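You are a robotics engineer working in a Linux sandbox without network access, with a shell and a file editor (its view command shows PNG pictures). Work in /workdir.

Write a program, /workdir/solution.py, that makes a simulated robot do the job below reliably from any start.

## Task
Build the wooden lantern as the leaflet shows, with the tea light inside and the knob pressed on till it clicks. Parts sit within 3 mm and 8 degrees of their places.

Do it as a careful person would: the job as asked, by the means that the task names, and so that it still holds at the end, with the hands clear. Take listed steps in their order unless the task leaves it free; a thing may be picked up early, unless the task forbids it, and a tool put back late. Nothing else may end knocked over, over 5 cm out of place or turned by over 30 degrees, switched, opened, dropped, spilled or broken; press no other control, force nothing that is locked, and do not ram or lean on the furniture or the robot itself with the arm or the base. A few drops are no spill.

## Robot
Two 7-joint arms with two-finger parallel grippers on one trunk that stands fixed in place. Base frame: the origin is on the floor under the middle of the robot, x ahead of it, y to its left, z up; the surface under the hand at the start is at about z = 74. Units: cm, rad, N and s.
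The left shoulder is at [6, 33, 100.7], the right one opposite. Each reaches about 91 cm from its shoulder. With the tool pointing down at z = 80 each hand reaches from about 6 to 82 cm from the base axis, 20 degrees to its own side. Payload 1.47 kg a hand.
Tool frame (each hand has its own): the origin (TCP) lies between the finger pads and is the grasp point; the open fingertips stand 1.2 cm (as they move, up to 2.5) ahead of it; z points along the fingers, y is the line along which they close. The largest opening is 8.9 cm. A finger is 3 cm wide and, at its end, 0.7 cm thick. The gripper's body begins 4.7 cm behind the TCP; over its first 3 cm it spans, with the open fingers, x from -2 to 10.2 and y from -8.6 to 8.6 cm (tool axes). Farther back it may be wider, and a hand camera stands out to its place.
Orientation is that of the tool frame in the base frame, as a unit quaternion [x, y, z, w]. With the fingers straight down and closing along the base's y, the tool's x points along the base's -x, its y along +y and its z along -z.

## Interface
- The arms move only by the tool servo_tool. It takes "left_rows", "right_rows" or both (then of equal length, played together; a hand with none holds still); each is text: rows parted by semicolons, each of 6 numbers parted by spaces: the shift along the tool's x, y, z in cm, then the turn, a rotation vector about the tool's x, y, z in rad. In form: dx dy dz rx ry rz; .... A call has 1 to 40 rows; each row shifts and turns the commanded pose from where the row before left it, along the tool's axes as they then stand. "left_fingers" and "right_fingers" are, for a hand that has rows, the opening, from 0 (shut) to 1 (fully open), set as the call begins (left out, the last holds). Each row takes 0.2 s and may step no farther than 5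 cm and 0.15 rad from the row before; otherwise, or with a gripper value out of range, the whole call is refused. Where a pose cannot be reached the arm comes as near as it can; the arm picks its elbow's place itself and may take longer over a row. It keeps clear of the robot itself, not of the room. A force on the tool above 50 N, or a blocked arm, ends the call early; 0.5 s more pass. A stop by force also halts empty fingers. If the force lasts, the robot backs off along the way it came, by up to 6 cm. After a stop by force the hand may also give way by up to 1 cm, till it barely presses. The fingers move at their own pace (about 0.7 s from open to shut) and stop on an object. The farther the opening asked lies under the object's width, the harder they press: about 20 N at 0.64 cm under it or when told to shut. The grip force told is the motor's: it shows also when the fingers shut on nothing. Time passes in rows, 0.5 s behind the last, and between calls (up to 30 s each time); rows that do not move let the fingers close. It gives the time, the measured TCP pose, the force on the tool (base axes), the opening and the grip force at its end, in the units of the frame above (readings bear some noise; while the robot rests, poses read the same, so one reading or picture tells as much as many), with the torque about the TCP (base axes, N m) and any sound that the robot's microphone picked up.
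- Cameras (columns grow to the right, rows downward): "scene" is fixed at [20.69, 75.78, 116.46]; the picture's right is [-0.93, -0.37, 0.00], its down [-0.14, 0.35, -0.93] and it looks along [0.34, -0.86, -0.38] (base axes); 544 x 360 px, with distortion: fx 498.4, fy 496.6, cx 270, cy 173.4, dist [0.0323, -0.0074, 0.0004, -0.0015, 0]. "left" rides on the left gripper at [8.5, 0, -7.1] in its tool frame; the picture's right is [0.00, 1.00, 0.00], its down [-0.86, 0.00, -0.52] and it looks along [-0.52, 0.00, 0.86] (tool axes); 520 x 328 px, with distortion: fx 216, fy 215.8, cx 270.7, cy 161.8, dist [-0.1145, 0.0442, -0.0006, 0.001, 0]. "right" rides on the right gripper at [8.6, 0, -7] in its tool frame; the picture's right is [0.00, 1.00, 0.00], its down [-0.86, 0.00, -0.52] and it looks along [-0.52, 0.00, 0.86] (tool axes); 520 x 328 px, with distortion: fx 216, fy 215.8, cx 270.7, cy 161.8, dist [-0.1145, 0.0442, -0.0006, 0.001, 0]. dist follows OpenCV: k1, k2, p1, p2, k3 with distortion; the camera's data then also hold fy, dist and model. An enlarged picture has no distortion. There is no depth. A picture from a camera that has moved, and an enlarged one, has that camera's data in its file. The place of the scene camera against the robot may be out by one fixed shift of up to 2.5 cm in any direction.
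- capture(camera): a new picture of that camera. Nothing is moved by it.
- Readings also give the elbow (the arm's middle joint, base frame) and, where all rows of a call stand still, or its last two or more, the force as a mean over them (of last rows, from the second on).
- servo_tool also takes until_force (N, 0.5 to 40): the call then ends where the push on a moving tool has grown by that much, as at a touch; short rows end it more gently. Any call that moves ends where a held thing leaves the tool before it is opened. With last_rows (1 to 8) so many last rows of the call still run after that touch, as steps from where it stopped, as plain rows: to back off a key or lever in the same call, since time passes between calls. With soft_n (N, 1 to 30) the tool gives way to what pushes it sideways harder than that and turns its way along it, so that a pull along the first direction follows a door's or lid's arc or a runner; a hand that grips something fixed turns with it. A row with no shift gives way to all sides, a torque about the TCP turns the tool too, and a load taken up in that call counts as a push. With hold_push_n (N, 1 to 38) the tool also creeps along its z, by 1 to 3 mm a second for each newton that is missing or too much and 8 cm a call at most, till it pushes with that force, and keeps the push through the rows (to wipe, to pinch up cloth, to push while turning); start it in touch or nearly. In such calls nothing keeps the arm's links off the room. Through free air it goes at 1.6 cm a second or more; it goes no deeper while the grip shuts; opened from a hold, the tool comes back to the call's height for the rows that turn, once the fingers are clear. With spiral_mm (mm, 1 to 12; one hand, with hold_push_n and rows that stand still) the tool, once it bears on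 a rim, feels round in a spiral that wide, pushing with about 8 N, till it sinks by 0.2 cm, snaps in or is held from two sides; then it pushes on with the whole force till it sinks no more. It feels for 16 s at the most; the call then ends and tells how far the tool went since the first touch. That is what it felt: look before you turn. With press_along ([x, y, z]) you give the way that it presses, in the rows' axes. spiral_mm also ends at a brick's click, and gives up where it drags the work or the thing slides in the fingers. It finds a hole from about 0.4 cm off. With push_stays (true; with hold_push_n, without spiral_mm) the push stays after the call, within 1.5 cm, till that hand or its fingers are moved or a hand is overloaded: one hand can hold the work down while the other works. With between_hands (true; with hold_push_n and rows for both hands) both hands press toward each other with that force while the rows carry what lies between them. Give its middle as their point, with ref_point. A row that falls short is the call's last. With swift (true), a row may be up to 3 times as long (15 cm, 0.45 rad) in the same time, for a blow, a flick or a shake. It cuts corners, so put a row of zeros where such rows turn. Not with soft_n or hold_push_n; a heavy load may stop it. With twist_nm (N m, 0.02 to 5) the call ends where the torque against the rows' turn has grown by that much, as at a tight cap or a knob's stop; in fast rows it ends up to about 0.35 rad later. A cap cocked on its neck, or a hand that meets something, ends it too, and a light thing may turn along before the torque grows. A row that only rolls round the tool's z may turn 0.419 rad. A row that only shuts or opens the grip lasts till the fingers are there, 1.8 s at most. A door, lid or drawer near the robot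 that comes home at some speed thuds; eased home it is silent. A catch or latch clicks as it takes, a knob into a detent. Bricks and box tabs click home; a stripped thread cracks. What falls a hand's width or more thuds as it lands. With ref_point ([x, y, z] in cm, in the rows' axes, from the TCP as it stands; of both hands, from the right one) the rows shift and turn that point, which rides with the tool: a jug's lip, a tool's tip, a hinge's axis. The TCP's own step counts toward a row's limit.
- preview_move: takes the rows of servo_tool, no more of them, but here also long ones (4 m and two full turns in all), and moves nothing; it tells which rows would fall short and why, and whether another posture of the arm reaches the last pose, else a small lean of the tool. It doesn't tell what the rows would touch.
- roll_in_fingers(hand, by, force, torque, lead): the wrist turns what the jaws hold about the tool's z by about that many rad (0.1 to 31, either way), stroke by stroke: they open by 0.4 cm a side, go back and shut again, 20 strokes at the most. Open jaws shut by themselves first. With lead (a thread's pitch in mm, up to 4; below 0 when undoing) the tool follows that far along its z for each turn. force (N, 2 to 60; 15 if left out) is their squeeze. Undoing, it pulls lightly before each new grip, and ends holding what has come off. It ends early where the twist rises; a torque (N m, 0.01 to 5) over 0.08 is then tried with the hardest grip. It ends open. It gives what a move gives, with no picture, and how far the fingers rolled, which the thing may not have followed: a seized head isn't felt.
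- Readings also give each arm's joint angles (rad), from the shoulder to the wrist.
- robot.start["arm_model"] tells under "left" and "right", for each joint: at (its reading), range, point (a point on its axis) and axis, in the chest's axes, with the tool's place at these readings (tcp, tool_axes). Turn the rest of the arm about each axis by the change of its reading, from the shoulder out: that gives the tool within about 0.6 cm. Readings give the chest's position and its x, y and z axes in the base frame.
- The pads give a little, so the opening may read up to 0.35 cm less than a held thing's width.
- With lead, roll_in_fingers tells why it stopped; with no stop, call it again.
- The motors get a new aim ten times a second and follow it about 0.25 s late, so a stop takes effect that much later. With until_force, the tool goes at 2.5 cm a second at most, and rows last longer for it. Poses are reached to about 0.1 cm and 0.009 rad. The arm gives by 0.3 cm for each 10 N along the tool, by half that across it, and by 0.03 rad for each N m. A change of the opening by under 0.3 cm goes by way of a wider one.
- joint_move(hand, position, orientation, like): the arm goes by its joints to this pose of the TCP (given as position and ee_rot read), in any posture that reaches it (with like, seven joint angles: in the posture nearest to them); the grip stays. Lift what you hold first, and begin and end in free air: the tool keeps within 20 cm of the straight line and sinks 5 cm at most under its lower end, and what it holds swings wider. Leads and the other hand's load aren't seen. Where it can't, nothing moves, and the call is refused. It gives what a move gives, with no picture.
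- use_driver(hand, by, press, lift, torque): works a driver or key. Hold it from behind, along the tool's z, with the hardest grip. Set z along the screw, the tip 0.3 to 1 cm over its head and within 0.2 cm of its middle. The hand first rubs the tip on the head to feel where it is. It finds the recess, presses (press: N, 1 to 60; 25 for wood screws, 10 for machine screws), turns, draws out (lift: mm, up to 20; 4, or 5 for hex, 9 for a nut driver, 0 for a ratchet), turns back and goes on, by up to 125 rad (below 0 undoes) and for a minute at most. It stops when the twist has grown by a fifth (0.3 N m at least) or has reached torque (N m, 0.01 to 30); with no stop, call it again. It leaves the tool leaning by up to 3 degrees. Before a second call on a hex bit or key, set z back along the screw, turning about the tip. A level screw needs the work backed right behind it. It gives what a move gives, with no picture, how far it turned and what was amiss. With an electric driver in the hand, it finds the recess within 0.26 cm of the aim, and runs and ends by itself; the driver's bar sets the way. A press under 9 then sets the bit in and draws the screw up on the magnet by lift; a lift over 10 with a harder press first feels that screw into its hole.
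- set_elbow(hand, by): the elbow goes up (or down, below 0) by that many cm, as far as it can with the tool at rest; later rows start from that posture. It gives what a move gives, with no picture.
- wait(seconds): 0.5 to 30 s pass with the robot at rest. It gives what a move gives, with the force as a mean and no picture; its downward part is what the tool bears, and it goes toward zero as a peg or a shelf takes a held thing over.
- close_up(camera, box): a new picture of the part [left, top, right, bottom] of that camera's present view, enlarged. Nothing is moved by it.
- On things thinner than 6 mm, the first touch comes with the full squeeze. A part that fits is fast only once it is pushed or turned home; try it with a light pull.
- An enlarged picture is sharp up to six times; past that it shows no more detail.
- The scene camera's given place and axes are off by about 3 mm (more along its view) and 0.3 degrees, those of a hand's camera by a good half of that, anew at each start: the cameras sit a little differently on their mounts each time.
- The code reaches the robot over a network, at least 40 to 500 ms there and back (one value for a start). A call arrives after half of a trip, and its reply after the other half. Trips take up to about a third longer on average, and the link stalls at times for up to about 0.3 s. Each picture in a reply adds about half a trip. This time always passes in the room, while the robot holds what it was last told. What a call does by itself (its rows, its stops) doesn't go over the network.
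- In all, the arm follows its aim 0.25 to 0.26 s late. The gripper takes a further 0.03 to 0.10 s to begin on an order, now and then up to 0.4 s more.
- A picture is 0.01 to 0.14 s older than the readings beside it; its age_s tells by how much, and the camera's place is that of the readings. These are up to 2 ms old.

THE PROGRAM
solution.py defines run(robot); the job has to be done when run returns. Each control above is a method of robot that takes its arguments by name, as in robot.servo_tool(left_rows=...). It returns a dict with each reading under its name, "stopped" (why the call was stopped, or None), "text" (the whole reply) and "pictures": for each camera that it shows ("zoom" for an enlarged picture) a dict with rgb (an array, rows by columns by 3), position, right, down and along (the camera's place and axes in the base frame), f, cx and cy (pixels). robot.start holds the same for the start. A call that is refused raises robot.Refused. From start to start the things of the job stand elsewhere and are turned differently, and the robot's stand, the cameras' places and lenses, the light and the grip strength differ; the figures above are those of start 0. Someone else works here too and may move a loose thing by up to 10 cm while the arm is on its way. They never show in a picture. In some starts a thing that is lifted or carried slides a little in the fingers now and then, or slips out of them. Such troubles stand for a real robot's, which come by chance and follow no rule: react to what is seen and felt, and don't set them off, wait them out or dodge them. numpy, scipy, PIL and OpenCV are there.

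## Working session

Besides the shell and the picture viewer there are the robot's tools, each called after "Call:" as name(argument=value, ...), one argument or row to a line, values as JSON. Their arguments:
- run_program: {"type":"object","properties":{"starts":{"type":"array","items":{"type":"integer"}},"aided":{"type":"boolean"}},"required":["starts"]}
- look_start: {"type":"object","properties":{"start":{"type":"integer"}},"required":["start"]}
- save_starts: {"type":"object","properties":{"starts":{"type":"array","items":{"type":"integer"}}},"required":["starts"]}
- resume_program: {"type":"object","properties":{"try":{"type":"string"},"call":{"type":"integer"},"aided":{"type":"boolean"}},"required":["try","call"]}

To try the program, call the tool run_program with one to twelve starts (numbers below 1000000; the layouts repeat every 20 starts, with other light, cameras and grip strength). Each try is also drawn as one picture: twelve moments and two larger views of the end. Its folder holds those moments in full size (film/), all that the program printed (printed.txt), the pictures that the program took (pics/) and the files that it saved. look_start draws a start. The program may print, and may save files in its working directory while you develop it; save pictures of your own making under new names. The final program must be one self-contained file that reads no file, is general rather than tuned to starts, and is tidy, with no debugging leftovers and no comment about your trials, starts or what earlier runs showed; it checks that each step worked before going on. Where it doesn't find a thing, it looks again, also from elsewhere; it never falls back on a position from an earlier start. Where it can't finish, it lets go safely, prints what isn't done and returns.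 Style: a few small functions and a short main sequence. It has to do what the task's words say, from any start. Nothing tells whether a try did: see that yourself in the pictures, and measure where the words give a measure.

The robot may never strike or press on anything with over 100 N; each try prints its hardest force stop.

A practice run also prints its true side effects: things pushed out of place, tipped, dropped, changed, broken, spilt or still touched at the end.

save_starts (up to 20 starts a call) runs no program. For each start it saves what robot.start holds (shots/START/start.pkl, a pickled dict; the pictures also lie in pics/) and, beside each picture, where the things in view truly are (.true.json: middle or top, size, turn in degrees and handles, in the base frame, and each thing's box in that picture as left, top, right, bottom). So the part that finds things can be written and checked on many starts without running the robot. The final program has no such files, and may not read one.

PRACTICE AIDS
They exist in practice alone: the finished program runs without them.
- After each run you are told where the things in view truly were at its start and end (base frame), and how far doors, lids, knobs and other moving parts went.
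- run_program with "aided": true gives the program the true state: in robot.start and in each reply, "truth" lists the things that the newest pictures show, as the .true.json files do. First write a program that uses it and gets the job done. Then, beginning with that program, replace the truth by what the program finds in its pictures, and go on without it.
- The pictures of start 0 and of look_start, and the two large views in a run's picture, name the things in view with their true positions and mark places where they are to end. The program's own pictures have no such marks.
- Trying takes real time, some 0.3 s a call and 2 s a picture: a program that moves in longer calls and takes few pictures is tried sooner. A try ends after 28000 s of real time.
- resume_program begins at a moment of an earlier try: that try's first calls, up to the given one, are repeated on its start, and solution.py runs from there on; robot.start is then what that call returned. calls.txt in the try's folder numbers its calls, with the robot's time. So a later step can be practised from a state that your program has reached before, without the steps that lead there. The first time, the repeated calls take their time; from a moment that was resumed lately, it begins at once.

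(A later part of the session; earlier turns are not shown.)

```bash
cd /workdir && ls && wc -l src/* && cat mk.sh && cat src/1_geo.py src/2_vision.py
```

```text
__pycache__
dev
mk.sh
pics
runs
shots
solution.py
src
src_v1
src_v2
src_v3
start0
v
  217 src/1_geo.py
  273 src/2_vision.py
  232 src/3_arm.py
  238 src/4_bench.py
  246 src/5_plan.py
  277 src/6_build.py
 1483 total
#!/bin/sh
cd /workdir; cat src/[1-9]_*.py "$@" > solution.py; python3 -m py_compile solution.py
"""Builds the wooden lantern: base, tea light, posts, panels, frame, roof, knob.

Every part has a model made of coloured convex solids. The models are fitted to the colour
edges in the hand cameras' pictures, and they serve to choose grasps that touch nothing else.
Poses are 4 x 4 matrices in the base frame, lengths are in cm.
"""
import collections
import contextlib
import functools
import itertools

import cv2
import numpy as np
from numpy.linalg import inv, norm
from scipy.ndimage import gaussian_filter1d, map_coordinates
from scipy.optimize import least_squares, linprog
from scipy.spatial import ConvexHull
from scipy.spatial.transform import Rotation

RANDOM = np.random.default_rng(0)


class Trouble(Exception):
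    """A step did not work out."""


class Stuck(Trouble):
    """A part cannot be found or is hard to reach, and asking again at once will hardly change that."""


# ---------------------------------------------------------------- poses

def pose(shift=(0, 0, 0), turn=(0, 0, 0)):
    T = np.eye(4)
    T[:3, :3] = Rotation.from_rotvec(turn).as_matrix()
    T[:3, 3] = shift
    return T


def screw(T):
    """Shift and rotation vector of a pose."""
    return np.r_[T[:3, 3], Rotation.from_matrix(T[:3, :3]).as_rotvec()]


def spin(degrees, axis=2):
    return pose(turn=np.radians(degrees) * np.eye(3)[axis])


def shifted(T, shift):
    return T + np.outer(np.append(shift, 0), (0, 0, 0, 1))


def raised(T, height):
    return shifted(T, (0, 0, height))


def apply(T, points):
    return np.asarray(points, float) @ T[:3, :3].T + T[:3, 3]


def pointing_down(at, yaw=0, lean=0):
    """Tool pose; with lean above 0 the fingers point away from the camera's side."""
    return pose(at) @ spin(yaw) @ spin(180 - lean, 1)


def heading(T):
    """Split a tool pose into a yaw and the tilt that follows it."""
    x, y, z, w = Rotation.from_matrix((T @ spin(180, 1))[:3, :3]).as_quat()
    yaw = np.degrees(2 * np.arctan2(z, w))
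    return yaw, screw(T @ spin(180, 1) @ spin(-yaw))[3:]


# ---------------------------------------------------------------- shapes

class Solid:
    """A convex body of one colour."""

    def __init__(self, colour, points, planes=None):
        self.colour, self.points = colour, np.array(points, float)
        if planes is None:
            planes = np.unique(ConvexHull(self.points).equations.round(5), axis=0)
        self.planes, self.low, self.high = planes, self.points.min(axis=0), self.points.max(axis=0)

    def moved(self, T):
        normals = self.planes[:, :3] @ T[:3, :3].T
        return Solid(self.colour, apply(T, self.points), np.c_[normals, self.planes[:, 3] - normals @ T[:3, 3]])

    def distance(self, points):
        return (points @ self.planes[:, :3].T + self.planes[:, 3]).max(axis=-1)

    def hit(self, eye, rays, margin=0):
        """How far along each ray the body, grown by the margin, is met; infinite where it is missed."""
        slope = rays @ self.planes[:, :3].T + 1e-12
        reach = (margin - eye @ self.planes[:, :3].T - self.planes[:, 3]) / slope
        enter = np.where(slope < 0, reach, 0).max(axis=1)
        leave = np.where(slope > 0, reach, np.inf).min(axis=1)
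        return np.where(enter < leave, enter, np.inf)


def box(colour, xs, ys, zs):
    return Solid(colour, list(itertools.product(xs, ys, zs)))


def square(colour, levels, at=(0, 0)):
    """Square body from (half width, height) pairs."""
    return Solid(colour, [(at[0] + i * r, at[1] + j * r, z) for r, z in levels for i, j in CORNERS])


def turned(colour, levels):
    """Round body from (radius, height) pairs."""
    angles = np.radians(np.arange(0, 360, 15))
    return Solid(colour, [(r * np.cos(a), r * np.sin(a), z) for r, z in levels for a in angles])


CORNERS = [(1, 1), (1, -1), (-1, -1), (-1, 1)]
PITCH = 4.2
BASE_TOP, RECESS, POST, FRAME, TENON = 1.8, 0.6, 10.45, 1.2, 1.1
EAVE, BLOCK = 0.75, 5.2
HOLES = [(i * PITCH, j * PITCH) for i, j in CORNERS]

SHAPES = {
    'base': [square('blue', [(5.7, 0), (5.8, 0.12), (5.8, 1.72), (5.72, BASE_TOP)]),
             turned('wood', [(1.99, BASE_TOP), (1.99, BASE_TOP + 0.002)])]
    + [square('wood', [(0.52, BASE_TOP), (0.52, BASE_TOP + 0.002)], at) for at in HOLES],
    'tea light': [turned('white', [(1.82, 0), (1.9, 0.08), (1.9, 1.82), (1.82, 1.9)]),
                  turned('wood', [(0.3, 1.9), (0.48, 2.5), (0.06, 3.9)])],
    'post': [square('white', [(0.32, 0), (0.32, POST)], (0.58 * i, 0.58 * j)) for i, j in CORNERS]
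    + [square('white', [(0.5, 0), (0.5, POST - 0.002)]),
       square('wood', [(0.35, -TENON), (0.5, 0.15 - TENON), (0.5, 0)]),
       square('wood', [(0.5, POST), (0.5, POST + TENON - 0.15), (0.35, POST + TENON)])],
    'panel': [Solid('pink', [(i * x, j * 0.2, z) for x, z in [(3.4, 0), (3.65, 0.25), (3.65, 10.35)]
                             for i, j in CORNERS])],
    'frame': [square('white', [(5.7, 0), (5.8, 0.12), (5.8, 1.08), (5.7, FRAME)])]
    + [square('wood', [(r, -0.002), (r, FRAME + 0.002)], at) for r, at in [(2.8, (0, 0))] + [(0.55, at) for at in HOLES]],
    'roof': [square('blue', [(5.3, EAVE), (5.3, 1.15), (1.65, 3.65)]),
             square('blue', [(1.5, 3.65), (1.5, BLOCK)]),
             square('wood', [(2.6, 0), (2.75, 0.15), (2.75, EAVE)]),
             turned('wood', [(0.4, BLOCK), (0.4, 6.05), (0.27, 6.2)])],
    'knob': [turned('red', [(0.9, 0.3), (1.24, 0.95), (1.24, 1.85), (0.95, 2.35), (0.35, 2.6)]),
             turned('red', [(0.9, 0), (0.9, 0.3)])],
}
HEART = [(0, 3.6), (1.9, 5.6), (2.15, 6.5), (1.8, 7.1), (1.1, 7.3)]
ROUND, REVERSIBLE = ('tea light', 'knob'), ('post', 'frame')
CUTOUTS = {'panel': Solid('', [(i * x, j, z) for x, z in HEART for i, j in CORNERS]),
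           'frame': square('', [(2.8, -1), (2.8, 2)])}
COLOURS = {'blue': (-0.22, 0.33, 0.22), 'white': (0.02, -0.04, 0.16), 'pink': (0.46, 0.06, 0.22),
           'red': (1.15, 0.13, 0.42), 'wood': (0.22, -0.34, 0.19)}


class Part:
    def __init__(self, kind, where, shape=None):
        self.kind, self.pose, self.shape = kind, where, list(shape or SHAPES[kind])
        self.centre = (np.min([s.low for s in self.shape], 0) + np.max([s.high for s in self.shape], 0)) / 2
        self.doubted_at, self.put_off, self.failures = np.zeros(3), 0, []

    def solids(self, where=None):
        return [s.moved(self.pose if where is None else where) for s in self.shape]

    def points(self, where=None):
        return apply(self.pose if where is None else where, np.concatenate([s.points for s in self.shape]))

    def middle(self, where=None):
        return apply(self.pose if where is None else where, self.centre)

    def tipped(self, turn):
        """That turn, made about the part's middle."""
        return pose(self.centre) @ turn @ pose(-self.centre)


def fingertip(opening):
    """How far the fingertips stand ahead of the TCP; they swing on links of 5.5 cm."""
    return np.sqrt(5.5 ** 2 - (opening / 2 - 0.9) ** 2) - 3.0


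@functools.cache
def gripper(opening):
    """The hand in its tool frame: pads, fingers, links, palm, body and camera."""
    tip, y = fingertip(opening), opening / 2
    finger = [box('dark', (-1.55, 1.55), (y, y + 0.72), (tip - 4.6, tip)),
              box('dark', (-1.0, 1.0), (y, y + 1.45), (tip - 4.6, tip - 0.8)),
              Solid('dark', [(x, b, z) for x in (-1.7, 1.7) for b, z in
                             [(y, tip - 3.9), (y + 1.9, tip - 3.9), (y + 4.2, -4.7), (y + 4.2, -8), (1, -8)]])]
    return (finger + [s.moved(spin(180)) for s in finger]
            + [box('dark', (-2, 2), (-3.2, 3.2), (-7.7, -4.6)), box('dark', (-3.8, 3.8), (-5.2, 5.2), (-24, -7.7)),
               box('dark', (6.3, 10.4), (-2.5, 2.5), (-11, -4.7))])


def skin(solids, spacing=0.4):
    """Points along the solids' edges and across their faces."""
    pairs = [pair for s in solids for pair in itertools.combinations(s.points, 2)]
    points = np.concatenate([np.linspace(a, b, int(norm(b - a) / min(2.25 * spacing, 0.9)) + 2) for a, b in pairs])
    return points[np.unique(np.round(points / spacing), axis=0, return_index=True)[1]]


@functools.cache
def hand_skin(opening):
    solids = gripper(opening)
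    return np.r_[skin(solids[0:2] + solids[3:5]), skin([solids[2]] + solids[5:], 1.5)]


def within(obstacles, low, high):
    return [s for s in obstacles if (s.high > low).all() and (s.low < high).all()]


def distances(points, obstacles):
    """Distance from each point to the obstacles, up to 3 cm."""
    least = np.full(len(points), 3.0)
    for s in within(obstacles, points.min(axis=0) - 3, points.max(axis=0) + 3):
        near = ((points > s.low - 3) & (points < s.high + 3)).all(axis=1)
        least[near] = np.minimum(least[near], s.distance(points[near]))
    return least


def headroom(points, obstacles, margin):
    """How far the points have to rise to pass over the obstacles by the margin."""
    near = within(obstacles, points.min(axis=0) - margin, points.max(axis=0) + (margin, margin, 100))
    return max([100 - s.hit(points + (0, 0, 100), np.array([0, 0, -1]), margin).min() for s in near] + [0])


# ---------------------------------------------------------------- seeing

FINE, WIDE = (0.7, 0.3, 0.12), (1.2, 0.6, 0.3, 0.12)


class View:
    """One picture of a hand camera."""

    def __init__(self, arm, picture):
        self.arm, self.picture, self.rgb = arm, picture, picture['rgb'].astype(np.float32)
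        self.given = np.eye(4)
        self.given[:3] = np.c_[picture['right'], picture['down'], picture['along'], picture['position']]
        self.f, self.fy = picture['f'], picture.get('fy', picture['f'])
        self.distortion = np.array(picture.get('dist', np.zeros(5)), float)
        self.hand = [s.moved(arm.pose) for s in gripper(arm.opening)[:6]]
        self.masks = {}

    @property
    def camera(self):
        return self.given @ self.arm.mount_error

    def project(self, points):
        x, y, z = np.moveaxis(apply(inv(self.camera), points), -1, 0)
        x, y = x / np.maximum(z, 0.5), y / np.maximum(z, 0.5)
        k1, k2, p1, p2, k3 = self.distortion
        r2 = np.minimum(x * x + y * y, 3.0)
        gain = 1 + r2 * (k1 + r2 * (k2 + r2 * k3))
        u = x * gain + 2 * p1 * x * y + p2 * (r2 + 2 * x * x)
        v = y * gain + 2 * p2 * x * y + p1 * (r2 + 2 * y * y)
        return np.stack([self.f * u + self.picture['cx'], self.fy * v + self.picture['cy']], -1)

    def rays(self, pixels):
        lens = np.array([[self.f, 0, self.picture['cx']], [0, self.fy, self.picture['cy']], [0, 0, 1]])
        flat = cv2.undistortPoints(np.float32(pixels).reshape(-1, 1, 2), lens, self.distortion)[:, 0]
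        rays = np.c_[flat, np.ones(len(flat))] @ self.camera[:3, :3].T
        return rays / norm(rays, axis=1, keepdims=True)

    def covers(self, pixels, margin=0):
        return ((pixels > margin) & (pixels < np.array(self.rgb.shape[1::-1]) - 1 - margin)).all(axis=-1)

    def mask(self, colour):
        """How much each pixel has that colour, from 0 to 1."""
        if colour not in self.masks:
            r, g, b = np.moveaxis(cv2.GaussianBlur(self.rgb, (0, 0), 0.7) + 2, -1, 0)
            red, blue, spread = COLOURS[colour]
            off = np.hypot(np.log(r / g) - red, np.log(b / g) - blue) / spread
            lit = np.clip((np.maximum(r, b) - (55 if colour == 'white' else 22)) / 15, 0, 1)
            self.masks[colour] = np.clip(2.5 - 2 * off, 0, 1) * lit
        return self.masks[colour]


def sample(image, pixels):
    return map_coordinates(image, [pixels[..., 1], pixels[..., 0]], order=1, mode='nearest')


def outline(view, solids, others):
    """Points on the colour edges of the solids that the view should show.

    Gives the points, their outward normals in the picture and the colours inside and outside.
    """
    points, normals, owners = [], [], []
    for index, solid in enumerate(solids):
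        pixels = view.project(solid.points)
        ring = cv2.convexHull(pixels.astype(np.float32), returnPoints=False)[:, 0]
        sides = pixels[np.roll(ring, -1)] - pixels[ring]
        lengths = norm(sides, axis=1) + 1e-9
        ends = np.cumsum(lengths)
        along = np.arange(1.5, ends[-1], np.clip(ends[-1] / 120, 3, 9))
        side = np.searchsorted(ends, along)
        share = ((ends[side] - along) / lengths[side])[:, None]
        points.append(solid.points[ring[side]] * share + solid.points[np.roll(ring, -1)[side]] * (1 - share))
        normals.append(sides[side, ::-1] * (1, -1) / lengths[side, None])
        owners.append(np.full(len(side), index))
    points, normals, owners = (np.concatenate(a) for a in (points, normals, owners))
    everything = solids + others + view.hand
    eye, rays = view.camera[:3, 3], points - view.camera[:3, 3]
    pixel = normals @ view.camera[:3, :2].T * (rays @ view.camera[:3, 2])[:, None] / view.f
    colours = np.array([s.colour for s in everything] + [''])
    first = []
    for step in (-0.7, 1.0, 3.0):
        depths = [s.hit(eye, rays + step * pixel) for s in everything] + [np.full(len(rays), 1e6)]
        first.append(np.argmin(depths, axis=0))
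    inner, outer, beyond = (colours[i] for i in first)
    keep = ((first[0] == owners) & (outer != inner) & (outer == beyond) & (outer != 'dark')
            & ((inner != 'wood') | (outer != '')) & view.covers(view.project(points), 4))
    return points[keep], normals[keep], inner[keep], outer[keep]


def find_edges(view, solids, others, span):
    """Search up to span cm across the expected edges. Gives points, normals, found pixels and hits."""
    points, normals, inner, outer = outline(view, solids, others)
    expected = view.project(points)
    if not len(points):
        return points, normals, expected, np.zeros(0, bool)
    limit = max(2.5, span * view.f / np.median(norm(points - view.camera[:3, 3], axis=1)))
    steps = np.arange(-limit - 3, limit + 3, 0.5)
    lines = expected[:, None] + normals[:, None] * steps[:, None]
    profile = np.zeros(lines.shape[:2])
    for colour in (set(inner) | set(outer)) - {'', 'wood'}:
        profile += sample(view.mask(colour), lines) * (1.0 * (inner == colour) - (outer == colour))[:, None]
    drop = -gaussian_filter1d(profile, 2.5, axis=1, order=1) * 6.3
    best = (drop * (1 - 0.5 * (steps / limit) ** 2) * (abs(steps) <= limit)).argmax(axis=1)
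    found = expected + normals * steps[best, None]
    across = np.arange(-2.5, 2.6, 0.5)
    for _ in range(2):
        lines = found[:, None] + normals[:, None] * across[:, None]
        shades = np.stack([sample(view.rgb[..., c], lines) for c in range(3)], -1)
        contrast = shades[:, :2].mean(axis=1) - shades[:, -2:].mean(axis=1)
        slope = np.maximum(-(np.diff(shades, axis=1) * contrast[:, None]).sum(axis=2), 1e-6) ** 2
        found = found + normals * (slope @ (across[1:] - 0.25) / slope.sum(axis=1))[:, None]
    return points, normals, found, (drop[np.arange(len(best)), best] > 0.35) & view.covers(found, 2)


def misfit(view, edges, change=np.eye(4)):
    """Pixels by which the found edges lie off the model after that change of its pose."""
    points, normals, found, hits = edges
    return ((view.project(apply(change, points[hits])) - found[hits]) * normals[hits]).sum(axis=1)


def agreement(views, solids, others):
    """Share of the expected edge points that the pictures bear out; the worst picture counts for half."""
    edges = [find_edges(view, solids, others, 0.1) for view in views]
    good = np.array([(abs(misfit(view, e)) < 1.0 + view.f / 800).sum() for view, e in zip(views, edges)])
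    expected = np.array([len(e[0]) for e in edges])
    overall = good.sum() / max(expected.sum(), 15)
    return (overall + (good / np.maximum(expected, 1)).min(where=expected >= 15, initial=overall)) / 2


def fit(views, part, guess, slack, others, axes=None, spans=FINE):
    """Fit a part's pose to the views. Gives the pose and its agreement with them.

    Slack is how far the guess may be off, along and about the axes (if none: level ones through the part).
    """
    axes, change = pose(part.middle(guess)) if axes is None else axes, np.zeros(6)

    def changed(x):
        return axes @ pose(x[:3], x[3:]) @ inv(axes) @ guess

    for span in spans:
        where = changed(change)
        edges = [find_edges(view, part.solids(where), others, span) for view in views]

        def residuals(x):
            moved = changed(x) @ inv(where)
            off = np.concatenate([misfit(view, e, moved) for view, e in zip(views, edges)]) / max(0.5, 4 * span)
            return np.r_[np.sign(off) * np.sqrt(np.log1p(off ** 2)), 2 * x / slack]

        change = least_squares(residuals, change, x_scale=np.array(slack), max_nfev=15).x
    return changed(change), agreement(views, part.solids(changed(change)), others)


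def calibrate(arm, views, base, others):
    """Find the error of the camera's mount, and the base's pose, from several views of the base."""
    x = np.zeros(12)
    for span in (1.2, 0.6, 0.25, 0.12, 0.1):
        where = base.pose @ pose(x[6:9], x[9:])
        arm.mount_error = pose(x[:3], x[3:6])
        edges = [find_edges(view, base.solids(where), others, span) for view in views]

        def residuals(x):
            arm.mount_error = pose(x[:3], x[3:6])
            moved = base.pose @ pose(x[6:9], x[9:]) @ inv(where)
            off = np.concatenate([misfit(view, e, moved) for view, e in zip(views, edges)]) / max(0.5, 6 * span)
            return np.r_[np.sign(off) * np.sqrt(np.log1p(off ** 2)), x[:3] / 0.1, x[3:6] / 0.001]

        x = least_squares(residuals, x, x_scale=np.tile([1, 1, 1, 0.03, 0.03, 0.03], 2), max_nfev=20).x
    arm.mount_error, where = pose(x[:3], x[3:6]), base.pose @ pose(x[6:9], x[9:])
    return where, agreement(views, base.solids(where), others)


CELL = 0.2
GRID = np.stack(np.meshgrid(np.arange(10, 100, CELL), np.arange(-75, 65, CELL), indexing='ij'), -1)


def colour_map(views, colour, heights):
    """Top view: the share of the pictures that show the colour at each place and those heights."""
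    total, count = 0, 0.3
    for view, height in itertools.product(views, heights):
        pixels = view.project(np.dstack([GRID, np.full(GRID.shape[:2], height)])).astype(np.float32)
        clear = cv2.erode((view.rgb.max(axis=2) > 52).astype(np.float32), np.ones((3, 3)))
        clear[int(0.9 * len(clear)):] = 0
        total += cv2.remap(view.mask(colour) * clear, pixels, None, cv2.INTER_LINEAR)
        count += cv2.remap(clear, pixels, None, cv2.INTER_LINEAR)
    return total / count


def cells(points):
    """Outline of the points in sixteenths of a map's cells."""
    return cv2.convexHull(np.int32(points[:, ::-1] / CELL * 16))


def footprint(solids):
    """Two averaging kernels: the solids' painted top view, and the rim around it."""
    half = int(max(abs(s.points[:, :2]).max() for s in solids) / CELL) + 8
    inside = np.zeros((2 * half + 1, 2 * half + 1), np.uint8)
    for s in sorted(solids, key=lambda s: s.points[:, 2].max()):
        painted = s.colour != 'wood' or np.ptp(s.points[:, 2]) > 0.1
        cv2.fillConvexPoly(inside, cells(s.points[:, :2] + half * CELL), int(painted), shift=4)
    away = cv2.distanceTransform(1 - inside, cv2.DIST_L2, 5) * CELL
    rim = (away > 0.3) & (away < 1.3)
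    return np.float32(inside / inside.sum()), np.float32(rim / rim.sum())


def spot(views, solids, heights, yaws, taken=()):
    """The likeliest place of an upright shape in the pictures, as a pose on the floor, or None."""
    own = colour_map(views, solids[0].colour, heights)
    rim_value = 0.4 * colour_map(views, 'wood', heights) - 0.6 * own
    scores = []
    for yaw in yaws:
        inside, rim = footprint([s.moved(spin(yaw)) for s in solids])
        scores.append(cv2.filter2D(own, -1, inside) + cv2.filter2D(rim_value, -1, rim))
    best = np.max(scores, axis=0)
    for solid in taken:
        best[cv2.fillConvexPoly(np.zeros(best.shape), cells(solid.points[:, :2] - GRID[0, 0]), 1, shift=4) > 0] = -1
    cell = np.unravel_index(best.argmax(), best.shape)
    return pose(np.r_[GRID[cell], 0]) @ spin(yaws[np.argmax(scores, axis=0)[cell]]) if best[cell] > 0.3 else None


class Clues:
    """What some pictures say about where a stray part may lie among the known things."""

    def __init__(self, views, part, others):
        self.views, self.part, self.maps = views, part, []
        colour = part.shape[0].colour
        for view in views:
            rows, columns = view.rgb.shape[:2]
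            rays, eye = view.rays(np.dstack(np.meshgrid(range(1, columns, 3), range(1, rows, 3)))), view.camera[:3, 3]
            depth = np.min([s.hit(eye, rays) for s in others + view.hand], axis=0).clip(0, 500)
            alike = np.min([s.hit(eye, rays, 0.25) if s.colour == colour else depth + 9 for s in others], axis=0)
            depth, explained = (cv2.resize(np.float32(a).reshape((rows + 1) // 3, -1), (columns, rows), interpolation=0)
                                for a in (depth, alike < depth + 0.5))
            self.maps.append((np.minimum(2 * view.mask(colour) - 1, 1 - explained), depth))

    def backing(self, points):
        """From -1 to 1: how far the pictures show the part's colour at the points; 0 where they are hidden."""
        total = 0
        for view, (colour, depth) in zip(self.views, self.maps):
            pixels = view.project(points)
            covered = view.covers(pixels)
            u, v = np.moveaxis(np.int32(pixels * covered[..., None] + 0.5), -1, 0)
            total += colour[v, u] * covered * (norm(points - view.camera[:3, 3], axis=-1) < depth[v, u] + 0.4)
        return total / len(self.views)

    def probes(self, count):
        """Points in and around the part, weighted by whether they should show its colour."""
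        painted = [s for s in self.part.shape if s.colour == self.part.shape[0].colour]
        corners = np.concatenate([s.points for s in painted])
        grown = np.minimum(np.ptp(corners, axis=0), 1.2)
        points = RANDOM.uniform(corners.min(axis=0) - grown, corners.max(axis=0) + grown, (30 * count, 3))
        away = distances(points, painted)
        inside, outside = points[away < 0][:2 * count], points[away > 0.4][:count]
        signs = np.sign(CUTOUTS[self.part.kind].distance(inside)) if self.part.kind in CUTOUTS else np.ones(len(inside))
        return np.r_[inside, outside], np.r_[signs / len(inside), np.full(count, -0.5 / count)]

    def rate(self, poses):
        points, weights = self.probes(400)
        return np.array([self.backing(apply(T, points)) @ weights for T in poses])

    def tumble(self, places, axes):
        """Let copies of the part tumble about the axes, from those places toward the poses that are backed best."""
        points, weights = self.probes(35)
        places = places[np.argsort(-self.backing(places))[:240]]
        turns = Rotation.from_rotvec(RANDOM.uniform(-np.pi, np.pi, places.shape) * axes).as_matrix()
        for scale in np.geomspace(1, 0.08, 16):
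            sizes = scale * np.linspace(0, 1, 14)[:, None, None] * RANDOM.normal(size=(2, 14, len(places), 3))
            places = places + 2 * sizes[0]
            turns = Rotation.from_rotvec(0.7 * sizes[1].reshape(-1, 3) * axes).as_matrix().reshape(14, -1, 3, 3) @ turns
            scores = self.backing((points - self.part.centre) @ turns.swapaxes(2, 3) + places[:, :, None]) @ weights
            kept = np.argsort(-scores.max(axis=0))[:int(0.85 * scores.shape[1])]
            places, turns = (a[scores.argmax(axis=0)[kept], kept] for a in (places, turns))
        return [pose(at, Rotation.from_matrix(R).as_rotvec()) @ pose(-self.part.centre) for at, R in zip(places, turns)]
```

```bash
cd /workdir && cat src/3_arm.py src/4_bench.py
```

```text
# ---------------------------------------------------------------- moving

OPEN, UPPER_ARM, FOREARM = 8.9, 29.8, 35.1
CAMERA = pose((8.5, 0, -7.1)) @ spin(-31.2, 1) @ spin(90)
WRIST_BALL = 6.5 * Rotation.create_group('I').apply((0, 0.6, 0.8))
Posture = collections.namedtuple('Posture', 'wrist length bearing twist bend roll')


class Arm:
    """One arm with its hand and camera.

    It keeps track of the commanded pose (aim), of the part in its fingers (load) and of that part's pose there (held).
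    """

    def __init__(self, robot, side):
        self.robot, self.side, self.reading = robot, side, robot.start
        self.sign = 1 if side == 'left' else -1
        self.shoulder = np.add(robot.start['chest position'], robot.start['arm_model'][side]['point'][1])
        self.rest = pointing_down((34, 40 * self.sign, 110), 150 * self.sign)
        self.aim, self.mount_error, self.heard = self.pose, np.eye(4), ''
        self.load, self.held, self.width = None, None, None

    def read(self, name):
        return np.array(self.reading[f'{self.side}_{name}'])

    @property
    def pose(self):
        return pose(self.read('position'), Rotation.from_quat(self.read('ee_rot')).as_rotvec())

    @property
    def opening(self):
        return float(self.read('gripper_width'))

    def posture(self, T):
        """The wrist's place and the joints' rough angles (degrees) for a tool pose, with the elbow up."""
        fingers, neck = T[:3, 2], T[:3, 3] - 24.7 * T[:3, 2] - self.shoulder
        wrist = neck
        for _ in range(3):
            length, bearing = norm(wrist), np.arctan2(wrist[1], wrist[0])
            fold = np.arccos(min((FOREARM ** 2 + length ** 2 - UPPER_ARM ** 2) / (2 * FOREARM * length), 1))
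            pitch = np.arcsin(wrist[2] / length) - fold - 0.22
            c, s, cp, sp = np.cos(bearing), np.sin(bearing), np.cos(pitch), np.sin(pitch)
            ahead, aside, up = np.array([(c * cp, s * cp, sp), (-s, c, 0), (-c * sp, -s * sp, cp)])
            twist = np.arctan(-(fingers @ aside) * (fingers @ up) / ((fingers @ up) ** 2 + 0.05))
            x, y = (np.cos(twist) * aside + np.sin(twist) * up) @ T[:3, :2]
            roll = np.arctan2(x, -y)
            wrist = neck - 7.6 * T[:3, :2] @ (np.cos(roll), np.sin(roll))
        bend = np.arctan2(np.copysign(np.hypot(fingers @ up, fingers @ aside), -fingers @ up), fingers @ ahead)
        twist = np.arctan2(abs(fingers @ aside), abs(fingers @ up) + 0.3)
        return Posture(wrist + self.shoulder, norm(wrist), *np.degrees((bearing, twist, bend, roll)))

    def strain(self, T):
        """Cost of a pose: 0 where it is easy, above 10 where the arm can hardly take it."""
        p = self.posture(T)
        excess = (p.length - 61.5, 24 - p.length, -self.sign * p.bearing - 50, p.twist - 45, 12 - p.bend, abs(p.roll) - 138)
        return np.maximum(excess, 0) ** 2 @ (2, 0.33, 0.2, 0.03, 0.1, 0.025)

    def within_reach(self, T):
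        inward = np.r_[self.shoulder[:2] - T[:2, 3], 0]
        for _ in range(60):
            if self.posture(T).length < 63.8:
                break
            T = shifted(T, 0.5 * inward / norm(inward))
        return T

    def body(self, T, opening=OPEN):
        """Points on the hand and the wrist at a tool pose."""
        return np.r_[apply(T, hand_skin(opening)), self.posture(T).wrist + WRIST_BALL]

    def winding(self, T):
        """Yaw of the tool, counted so that turning between two poses never passes the last joint's end stop."""
        p = self.posture(T)
        middle = 180 + p.bearing + (self.sign * np.degrees(self.read('joint angles')[6]) if T is self.aim else p.roll)
        return middle + (heading(T)[0] - middle + 180) % 360 - 180

    def call(self, control, **arguments):
        """Make a call that moves the arm. Tells why it was stopped, and notices when the load is lost."""
        self.reading = control(**arguments)
        self.heard += str(self.reading.get('heard') or '')
        if self.load:
            self.load.pose = self.pose @ self.held
            if self.opening < max(0.4 * self.width, self.width - 0.8):
                kind, self.load, self.aim = self.load.kind, None, self.pose
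                raise Trouble(f'the {kind} slipped out of the fingers')
        return self.reading['stopped']

    def play(self, poses, opening=None, **options):
        """Pass through the poses, one row each. Tells whether the move was stopped."""
        for start in range(0, len(poses), 40):
            chain = [self.aim] + poses[start:start + 40]
            rows = [screw(inv(a) @ b) for a, b in zip(chain, chain[1:])]
            options[self.side + '_rows'] = ';'.join(' '.join(f'{v:.5f}' for v in row) for row in rows)
            if opening is not None:
                options[self.side + '_fingers'] = opening / OPEN
            stopped, self.aim = self.call(self.robot.servo_tool, **options), chain[-1]
            if stopped:
                line = [a @ pose(k * r[:3], k * r[3:]) for a, r in zip(chain, rows) for k in np.linspace(0, 1, 9)]
                nearest = min(line, key=lambda T: norm(T[:3, 3] - self.pose[:3, 3]))
                self.aim = nearest if "row's line" in stopped else self.pose
                return True
        return False

    def line(self, goal, step, start=None):
        """Poses on the straight way to the goal."""
        start = self.aim if start is None else start
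        way = screw(inv(start) @ goal)
        count = int(max(norm(way[:3]) / step, norm(way[3:]) / 0.13)) + 1
        return [start @ pose(way[:3] * k, way[3:] * k) for k in np.arange(1, count + 1) / count]

    def move(self, goal, step=3.0, opening=None, **options):
        return self.play(self.line(goal, step), opening, **options)

    def grip(self, opening):
        self.play([self.aim], opening)

    def trim(self, share):
        """In free air, draw the believed aim toward the measured pose."""
        off = share * screw(inv(self.aim) @ self.pose)
        self.aim = self.aim @ pose(off[:3], off[3:])

    def glide(self, poses, opening=None, **options):
        """Move through free air."""
        if self.play(poses, opening, **options):
            raise Trouble(f'the {self.side} arm was stopped on its way: ' + self.reading['stopped'])

    def lags(self):
        off = screw(inv(self.aim) @ self.pose)
        return norm(off[:3]) > 0.9 or norm(off[3:]) > 0.05

    def swing(self, goal):
        """Go to a pose high above the bench by the joints, and end with the elbow up."""
        p = self.posture(goal)
        like = np.radians([-self.sign * p.bearing, 0, 0, 100, 0, p.bend, self.sign * p.roll])
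        try:
            stopped = self.call(self.robot.joint_move, hand=self.side, position=goal[:3, 3].tolist(),
                                orientation=Rotation.from_matrix(goal[:3, :3]).as_quat().tolist(), like=like.tolist())
        except self.robot.Refused:
            return False
        self.aim = self.pose
        return not stopped

    def rise(self, level):
        if self.aim[2, 3] < level:
            self.glide(self.line(self.within_reach(raised(self.aim, level - self.aim[2, 3])), 3.0))

    def route(self, goal, obstacles):
        """Waypoints from above the aim to above the goal, just high enough for the hand and its load."""
        ends = np.array([np.r_[T[:3, 3], self.winding(T), heading(T)[1]] for T in (self.aim, goal)])
        count = int(abs((ends[1] - ends[0]) / (3, 3, 3, 7, 0.1, 0.1, 0.1)).max()) + 2
        way = [pose(x[:3], x[4:]) @ pointing_down((0, 0, 0), x[3]) for x in np.linspace(*ends, count)]
        load = skin(self.load.solids(self.held), 1.0) if self.load else np.zeros((0, 3))
        heights = [T[2, 3] + headroom(np.r_[self.body(T), apply(T, load)], obstacles, 2.5 if self.load else 3.5)
                   for T in map(self.within_reach, way)]
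        return [self.within_reach(raised(T, min(max(heights[:i + 2]), max(heights[max(i - 1, 0):])) - T[2, 3]))
                for i, T in enumerate(way)]

    def cross(self, goal, obstacles, opening):
        """Follow the route. Where the wrist turns over on it, go back the same way, as nothing else undoes that."""
        poses, pace = [self.aim], 2.5 if self.load else 4.5
        for waypoint in self.route(goal, obstacles):
            poses += self.line(waypoint, pace, poses[-1])
        self.glide(poses[1:], opening)
        if abs(self.read('joint angles')[4]) > 2.3:
            self.glide(poses[-2::-1])
            raise Trouble(f'the {self.side} wrist cannot turn that way')

    def travel(self, goal, obstacles, opening=None):
        """Rise, cross over the obstacles while turning, and come down gently on the goal."""
        self.cross(goal, obstacles, opening)
        if abs(self.read('joint angles')[2]) > 1.1 or self.lags():
            self.rise(112 if self.load else 106)
            self.swing(self.aim)
            self.cross(goal, obstacles, opening)
        if norm(goal - self.aim) > 0.01 and not self.lags():
            self.glide(self.line(goal, 0.5), until_force=8)
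        if self.lags():
            self.aim = self.pose
            raise Trouble(f'the {self.side} arm does not get to where it should')
        self.trim(0.3)

    def settle(self, goal, point, tolerance):
        """Nudge the tool until a point that rides on it is at its place for the goal, or until it touches."""
        for attempt in range(10):
            nudge = 0.03 * (attempt > 0) * np.array([np.cos(2.4 * attempt), np.sin(2.4 * attempt), 0])
            if self.move(shifted(goal, nudge), 0.4, until_force=6):
                return
            self.trim(0.3)
            if (abs(apply(self.pose, point) - apply(goal, point)) < tolerance).all():
                return

    def view(self, points=None):
        """A picture; where points are given, one enlarged to just hold them."""
        if points is None:
            return View(self, self.robot.capture(camera=self.side)['pictures'][self.side])
        whole = View(self, self.robot.start['pictures'][self.side])
        whole.given = self.pose @ CAMERA
        pixels, size = whole.project(points), np.array(whole.rgb.shape[1::-1])
        low, high = np.clip([pixels.min(axis=0) - 10, pixels.max(axis=0) + 10], 0, size)
        half = size / 2 * np.clip(((high - low) / size).max(), 1 / 6, 1)
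        middle = np.clip((low + high) / 2, half, size - half)
        frame = [int(v) for v in np.r_[middle - half, middle + half]]
        return View(self, self.robot.close_up(camera=self.side, box=frame)['pictures']['zoom'])


def looking_at(point, distance, yaw, tilt, aside=0):
    """Tool pose whose camera sees the point from that far, tilted from the vertical and turned aside."""
    tool = pointing_down((0, 0, 0), yaw, tilt - 31.2)
    sight = apply(tool @ CAMERA @ spin(aside, 1), (0, 0, distance))
    return pose(np.asarray(point) - sight) @ tool


def look(arm, point, distance, obstacles, yaw, tilt, aside=0):
    """Bring the open hand to a clear, easy pose near the wished one, from which it sees the point."""
    choices = []
    for turn, lean, back in itertools.product(range(-180, 180, 20), (0, 12, -12, 24, -24, -40, -55), (0, 5, 10)):
        T = looking_at(point, distance + back, yaw + turn, tilt + lean, aside)
        choices.append((abs(turn) / 25 + abs(lean) / 8 + back / 3 + 2 * arm.strain(T), T))
    best, lowest = None, np.inf
    for cost, T in sorted(choices, key=lambda choice: choice[0]):
        if cost < lowest:
            cost += 10 * (3 - distances(arm.body(T), obstacles).min())
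            best, lowest = (T, cost) if cost < lowest else (best, lowest)
    arm.travel(best, obstacles, OPEN)


def park(arm, obstacles):
    if norm(arm.aim[:3, 3] - arm.rest[:3, 3]) > 2:
        arm.rise(105)
        if not arm.swing(arm.rest):
            arm.travel(arm.rest, obstacles)


# ---------------------------------------------------------------- finding things

TABLE, BOARD, RACK = 74.0, 0.9, 1.2
SURVEY = {'right': [(60, -38), (45, -12)], 'left': [(65, 2), (48, 27)]}
MAP_LEVELS = {'base': [1.8], 'roof': [1.2], 'frame': [1.0], 'tea light': [1.4], 'knob': [1.0],
              'post': [3.0, 6.0, 9.0, 11.3], 'panel': [10.2]}
RACKED = {'post': [pose((x, 0, RACK)) for x in (-7.5, -2.5, 2.5, 7.5)],
          'panel': [pose((x, 0, 0)) @ spin(90) for x in (-6, -2, 2, 6)]}
RACKS = {'post': box('wood', (-9.5, 9.5), (-1.8, 1.8), (0, RACK)),
         'panel': box('wood', (-7.6, 7.6), (-4.9, 4.9), (0, RACK))}
LEAFLET = Solid('white', [(x, y, z) for y in (-21, 21) for x, z in ((0, 0), (13.4, 26.5), (19.3, 0))])
ROUGH = (0.8, 0.8, 0.5, 0.15, 0.15, 0.15)
ASLANT = (1.5, 1.5, 0.03, 0.002, 0.002, 0.1)
FLAT = (0.3, 0.3, 0.015, 0.002, 0.002, 0.04)
LOOKALIKES = {'base': [spin(90), spin(180), spin(270)], 'post': [spin(30), spin(60)], 'panel': [spin(180, 1)],
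              'tea light': [pose((0, 0, -2)) @ spin(180, 1)],
              'knob': [spin(180, 1)] + [spin(a) @ spin(b, 1) for a in range(0, 360, 60) for b in (45, 90, 135)]}
NEARBY = [pose((x, y, 0)) @ spin(yaw) for x in (0, -2, 2) for y in (0, -2, 2) for yaw in (0, -18, 18)]


class Bench:
    """The two arms, and what is known of the things before them."""

    def __init__(self, robot):
        self.robot, self.arms = robot, [Arm(robot, 'right'), Arm(robot, 'left')]
        self.fixtures = [box('', (15, 120), (-80, 80), (TABLE - 9, TABLE))]
        self.arm, self.parts, self.lantern, self.board = self.arms[0], [], None, None
        self.built, self.upset = {}, False
        self.standpoints = itertools.cycle([(0, 0), (3, -6), (-3, 6)])

    def around(self, *but):
        return self.fixtures + [s for part in self.parts if part not in but for s in part.solids()]

    def fasten(self, part, seat):
        """Count the part as a piece of the lantern."""
        self.parts.remove(part)
        self.built[part] = seat
        self.lantern.shape += part.solids(seat)

    def loosen(self, part):
        """Count a piece of the lantern as a part of its own again. Gives its seat."""
        seat = self.built.pop(part)
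        part.pose, part.put_off = self.lantern.pose @ seat, 0
        self.parts.append(part)
        self.lantern.shape = SHAPES['base'] + [s for piece, T in self.built.items() for s in piece.solids(T)]
        return seat

    def on_lantern(self, part):
        return part is not self.lantern and norm((part.middle() - self.lantern.middle())[:2]) < 6.5

    def use(self, arm):
        """Get the other arm out of this one's way."""
        park(self.arms[1 - self.arms.index(arm)], self.around())
        self.arm = arm
        return arm

    def arm_for(self, point):
        """Choose the arm that is to look at a place."""
        def bother(arm):
            x, y, _ = point - arm.shoulder
            across = -arm.sign * np.degrees(np.arctan2(y, x))
            return max(abs(np.hypot(x, y) - 43) - 13, 0) + max(across - 40, 0) / 2 + 4 * (arm is not self.arm)

        return self.use(min(self.arms, key=bother))

    def survey(self):
        """Pictures of the whole bench from above, each time from somewhere else."""
        views, (ahead, aside) = [], next(self.standpoints)
        for arm in self.arms:
            for x, y in SURVEY[self.use(arm).side]:
                arm.travel(looking_at((x + ahead, y + aside, TABLE), 43, 180, 8), self.around(), OPEN)
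                views.append(arm.view())
        return views


def find_first(views, name, shape, yaws, taken=()):
    """The likeliest pose of an upright shape on the board."""
    where = spot(views, shape, TABLE + BOARD + np.array(MAP_LEVELS[name]), yaws, taken)
    if where is None:
        raise Trouble(f'no {name} is to be seen')
    return raised(where, TABLE + BOARD)


def find_rack(bench, views, kind):
    """Enter a rack and its four parts. Gives the rack's pose."""
    shape = [s.moved(T) for T in RACKED[kind] for s in SHAPES[kind]]
    rack = Part('rack', find_first(views, kind, shape, range(-45, 50, 5)), shape + [RACKS[kind]])
    where = fit(views, rack, rack.pose, FLAT, [])[0]
    bench.parts += [Part(kind, where @ T) for T in RACKED[kind]]
    bench.fixtures.append(RACKS[kind].moved(where))
    return where


def find_leaflet(bench, views):
    """Enter the leaflet, which the hands must not knock over."""
    foot = spot(views, [box('white', (0, 2), (-21, 21), (0, 1))], [TABLE + 1], range(-25, 30, 5))
    if foot is not None:
        leaflet = Part('leaflet', raised(foot, TABLE), [LEAFLET])
        fits = [fit(views, leaflet, leaflet.pose @ pose((0, y, 0)), ASLANT, [], spans=WIDE) for y in range(-12, 13, 2)]
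        bench.fixtures.append(LEAFLET.moved(max(fits, key=lambda f: f[1])[0] @ pose((-0.3, 0, 0))))


def map_bench(bench):
    """Take a survey, and enter all parts, the board and the leaflet roughly."""
    views, bench.parts, bench.fixtures = bench.survey(), [], bench.fixtures[:1]
    find_rack(bench, views, 'panel')
    bench.board = find_rack(bench, views, 'post') @ pose((-4, -29.5, 0))
    bench.fixtures.append(box('', (-15, 15), (-36, 36), (-BOARD, 0)).moved(bench.board))
    find_leaflet(bench, views)
    for kind in ('base', 'roof', 'frame', 'tea light', 'knob'):
        yaws = range(0, 5 if kind in ROUND else 90, 5)
        bench.parts.append(Part(kind, find_first(views, kind, SHAPES[kind], yaws, bench.around()[len(bench.fixtures):])))
    bench.lantern = next(part for part in bench.parts if part.kind == 'base')


def calibrate_on_base(bench, arm):
    base, views = bench.lantern, []
    for yaw, tilt, aside in ((90, 40, 0), (130, 5, 28), (180, 40, 0), (230, 5, -28), (270, 35, 0), (180, 0, 0)):
        look(arm, apply(base.pose, (0, 0, BASE_TOP)), 25, bench.around(), yaw * arm.sign, tilt, aside)
        views.append(arm.view(base.points()))
    where, score = calibrate(arm, views, base, bench.around(base))
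    if score < 0.55:
        arm.mount_error = np.eye(4)
        raise Trouble('the base was not where the survey showed it')
    base.pose = where


def prepare(bench):
    """Learn where things lie, and how the cameras sit on the hands."""
    for _ in range(4):
        try:
            map_bench(bench)
            for arm in reversed(bench.arms):
                calibrate_on_base(bench, bench.use(arm))
            return
        except (Trouble, bench.robot.Refused) as trouble:
            print('Looking again:', trouble)
    raise Trouble('the kit could not be made out')


def framing(part, margin=1.0):
    """Points that a picture of the part should hold."""
    points = part.points()
    return list(itertools.product(*zip(points.min(axis=0) - margin, points.max(axis=0) + margin)))


def lookalikes(part, where):
    """The pose, and others in which the part has nearly the same outline."""
    return [where] + [where @ part.tipped(turn) for turn in LOOKALIKES.get(part.kind, [])]


def settled(part, obstacles):
    """The pose in which the part rests on what is under it, if that is close to the pose that it seems to have."""
    points, middle, limits = apply(part.pose, skin(part.shape, 0.15)), part.middle(), np.array((0.5, 0.14, 0.14))
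    rises = np.array([100 - s.hit(points + (0, 0, 100), np.array([0, 0, -1])) for s in obstacles])
    rise = rises.max(axis=0, where=rises < 0.7, initial=-9)
    x, y, _ = (points - middle).T
    lowest = linprog((1, 0, 0), -np.c_[np.ones(len(x)), y, -x], -rise, bounds=np.c_[-limits, limits])
    if not lowest.success or (abs(lowest.x) > 0.99 * limits).any():
        return part.pose
    return raised(pose(middle, (*lowest.x[1:], 0)) @ pose(-middle) @ part.pose, lowest.x[0])


def examine(bench, part):
    """Fit the part's pose to two close pictures. Tells whether the part is there."""
    views, point = [], np.append(part.middle()[:2], (part.middle()[2] + part.points()[:, 2].max()) / 2)
    arm, others = bench.arm_for(point), bench.around(part)
    for yaw, tilt in ((90 * arm.sign, 35), (180, 15)):
        look(arm, point, 22, bench.around(), yaw, tilt)
        views.append(arm.view(framing(part)))
    guesses = {'knob': lookalikes(part, part.pose), 'base': part.pose @ NEARBY}.get(part.kind, [part.pose])
    where, score = max((fit(views, part, T, ROUGH, others, spans=WIDE) for T in guesses), key=lambda f: f[1])
    if score < 0.6:
        return False
    part.pose = where
    if bench.on_lantern(part):
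        where, score = fit(views, bench.lantern, bench.lantern.pose, FLAT, bench.around(bench.lantern))
        bench.lantern.pose = where if score > 0.6 else bench.lantern.pose
    else:
        part.pose = settled(part, bench.fixtures if part is bench.lantern else others)
    if part.kind in ROUND:
        part.pose = part.pose @ spin(np.degrees(np.arctan2(part.pose[2, 1], part.pose[2, 0])))
    return True


def identify(views, part, others, near):
    """The pose, in any attitude, that best explains what the pictures show of the part near a place."""
    clues, guesses = Clues(views, part, others), []
    places = RANDOM.uniform((-17, -17, TABLE), (17, 17, TABLE + 20), (150000, 3)) + np.append(near[:2], 0)
    for axes, count in (((1, 1, 1), 6), ((0, 0, 1), 2)):
        distinct = []
        for T in clues.tumble(places, axes):
            if all(norm(part.middle(T) - part.middle(U)) + 3 * norm((T - U)[:3, 2]) > 1.5 for U in distinct):
                distinct.append(T)
        guesses += distinct[:count]
    spans = WIDE if part.kind in ('base', 'frame', 'roof') else FINE
    poses, scores = zip(*[fit(views, part, T, ROUGH, others, spans=spans) for G in guesses for T in lookalikes(part, G)])
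    merits = np.add(scores, 2 * clues.rate(poses)) + [0.05 * T[2, 2] for T in poses]
    return poses[merits.argmax()], scores[merits.argmax()]


def search(bench, part, near):
    """Look for the part from all around a place. Tells whether it was found."""
    arm, others, views = bench.arm_for(near), bench.around(part), []
    for yaw, tilt in ((70, 35), (140, 20), (220, 20), (290, 35)):
        look(arm, (*near[:2], TABLE + 3), 32, others, yaw * arm.sign, tilt)
        views.append(arm.view())
    where, score = identify(views, part, others, near)
    if score > 0.4:
        part.pose = where
    return score > 0.4 and examine(bench, part)


def stray_places(bench, part):
    """Places on the whole bench that show the part's colour with no known thing to account for it."""
    clues, grid, places = Clues(bench.survey(), part, bench.around(part)), GRID[::2, ::2], []
    layers = [clues.backing(np.dstack([grid, np.full(grid.shape[:2], TABLE + z)])) for z in (0.3, 1.2, 2.5, 5)]
    strength = cv2.GaussianBlur(np.max(layers, axis=0), (0, 0), 1.2)
    for _ in range(4):
        nearness = strength - norm(grid - part.middle()[:2], axis=2) / 100
        cell = np.unravel_index(np.where(strength > 0.2, nearness, -9).argmax(), strength.shape)
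        if strength[cell] > 0.2:
            places.append(np.append(grid[cell], TABLE))
            strength[norm(grid - grid[cell], axis=2) < 12] = 0
    return places


def locate(bench, part):
    """Measure where the part is; if it is not where it should be, search near there and then everywhere."""
    last = part.pose
    if examine(bench, part) or search(bench, part, part.middle()):
        return
    part.pose = last
    if not any(search(bench, part, place) for place in stray_places(bench, part)):
        part.pose = last
        raise Stuck(f'the {part.kind} is not to be found')
```

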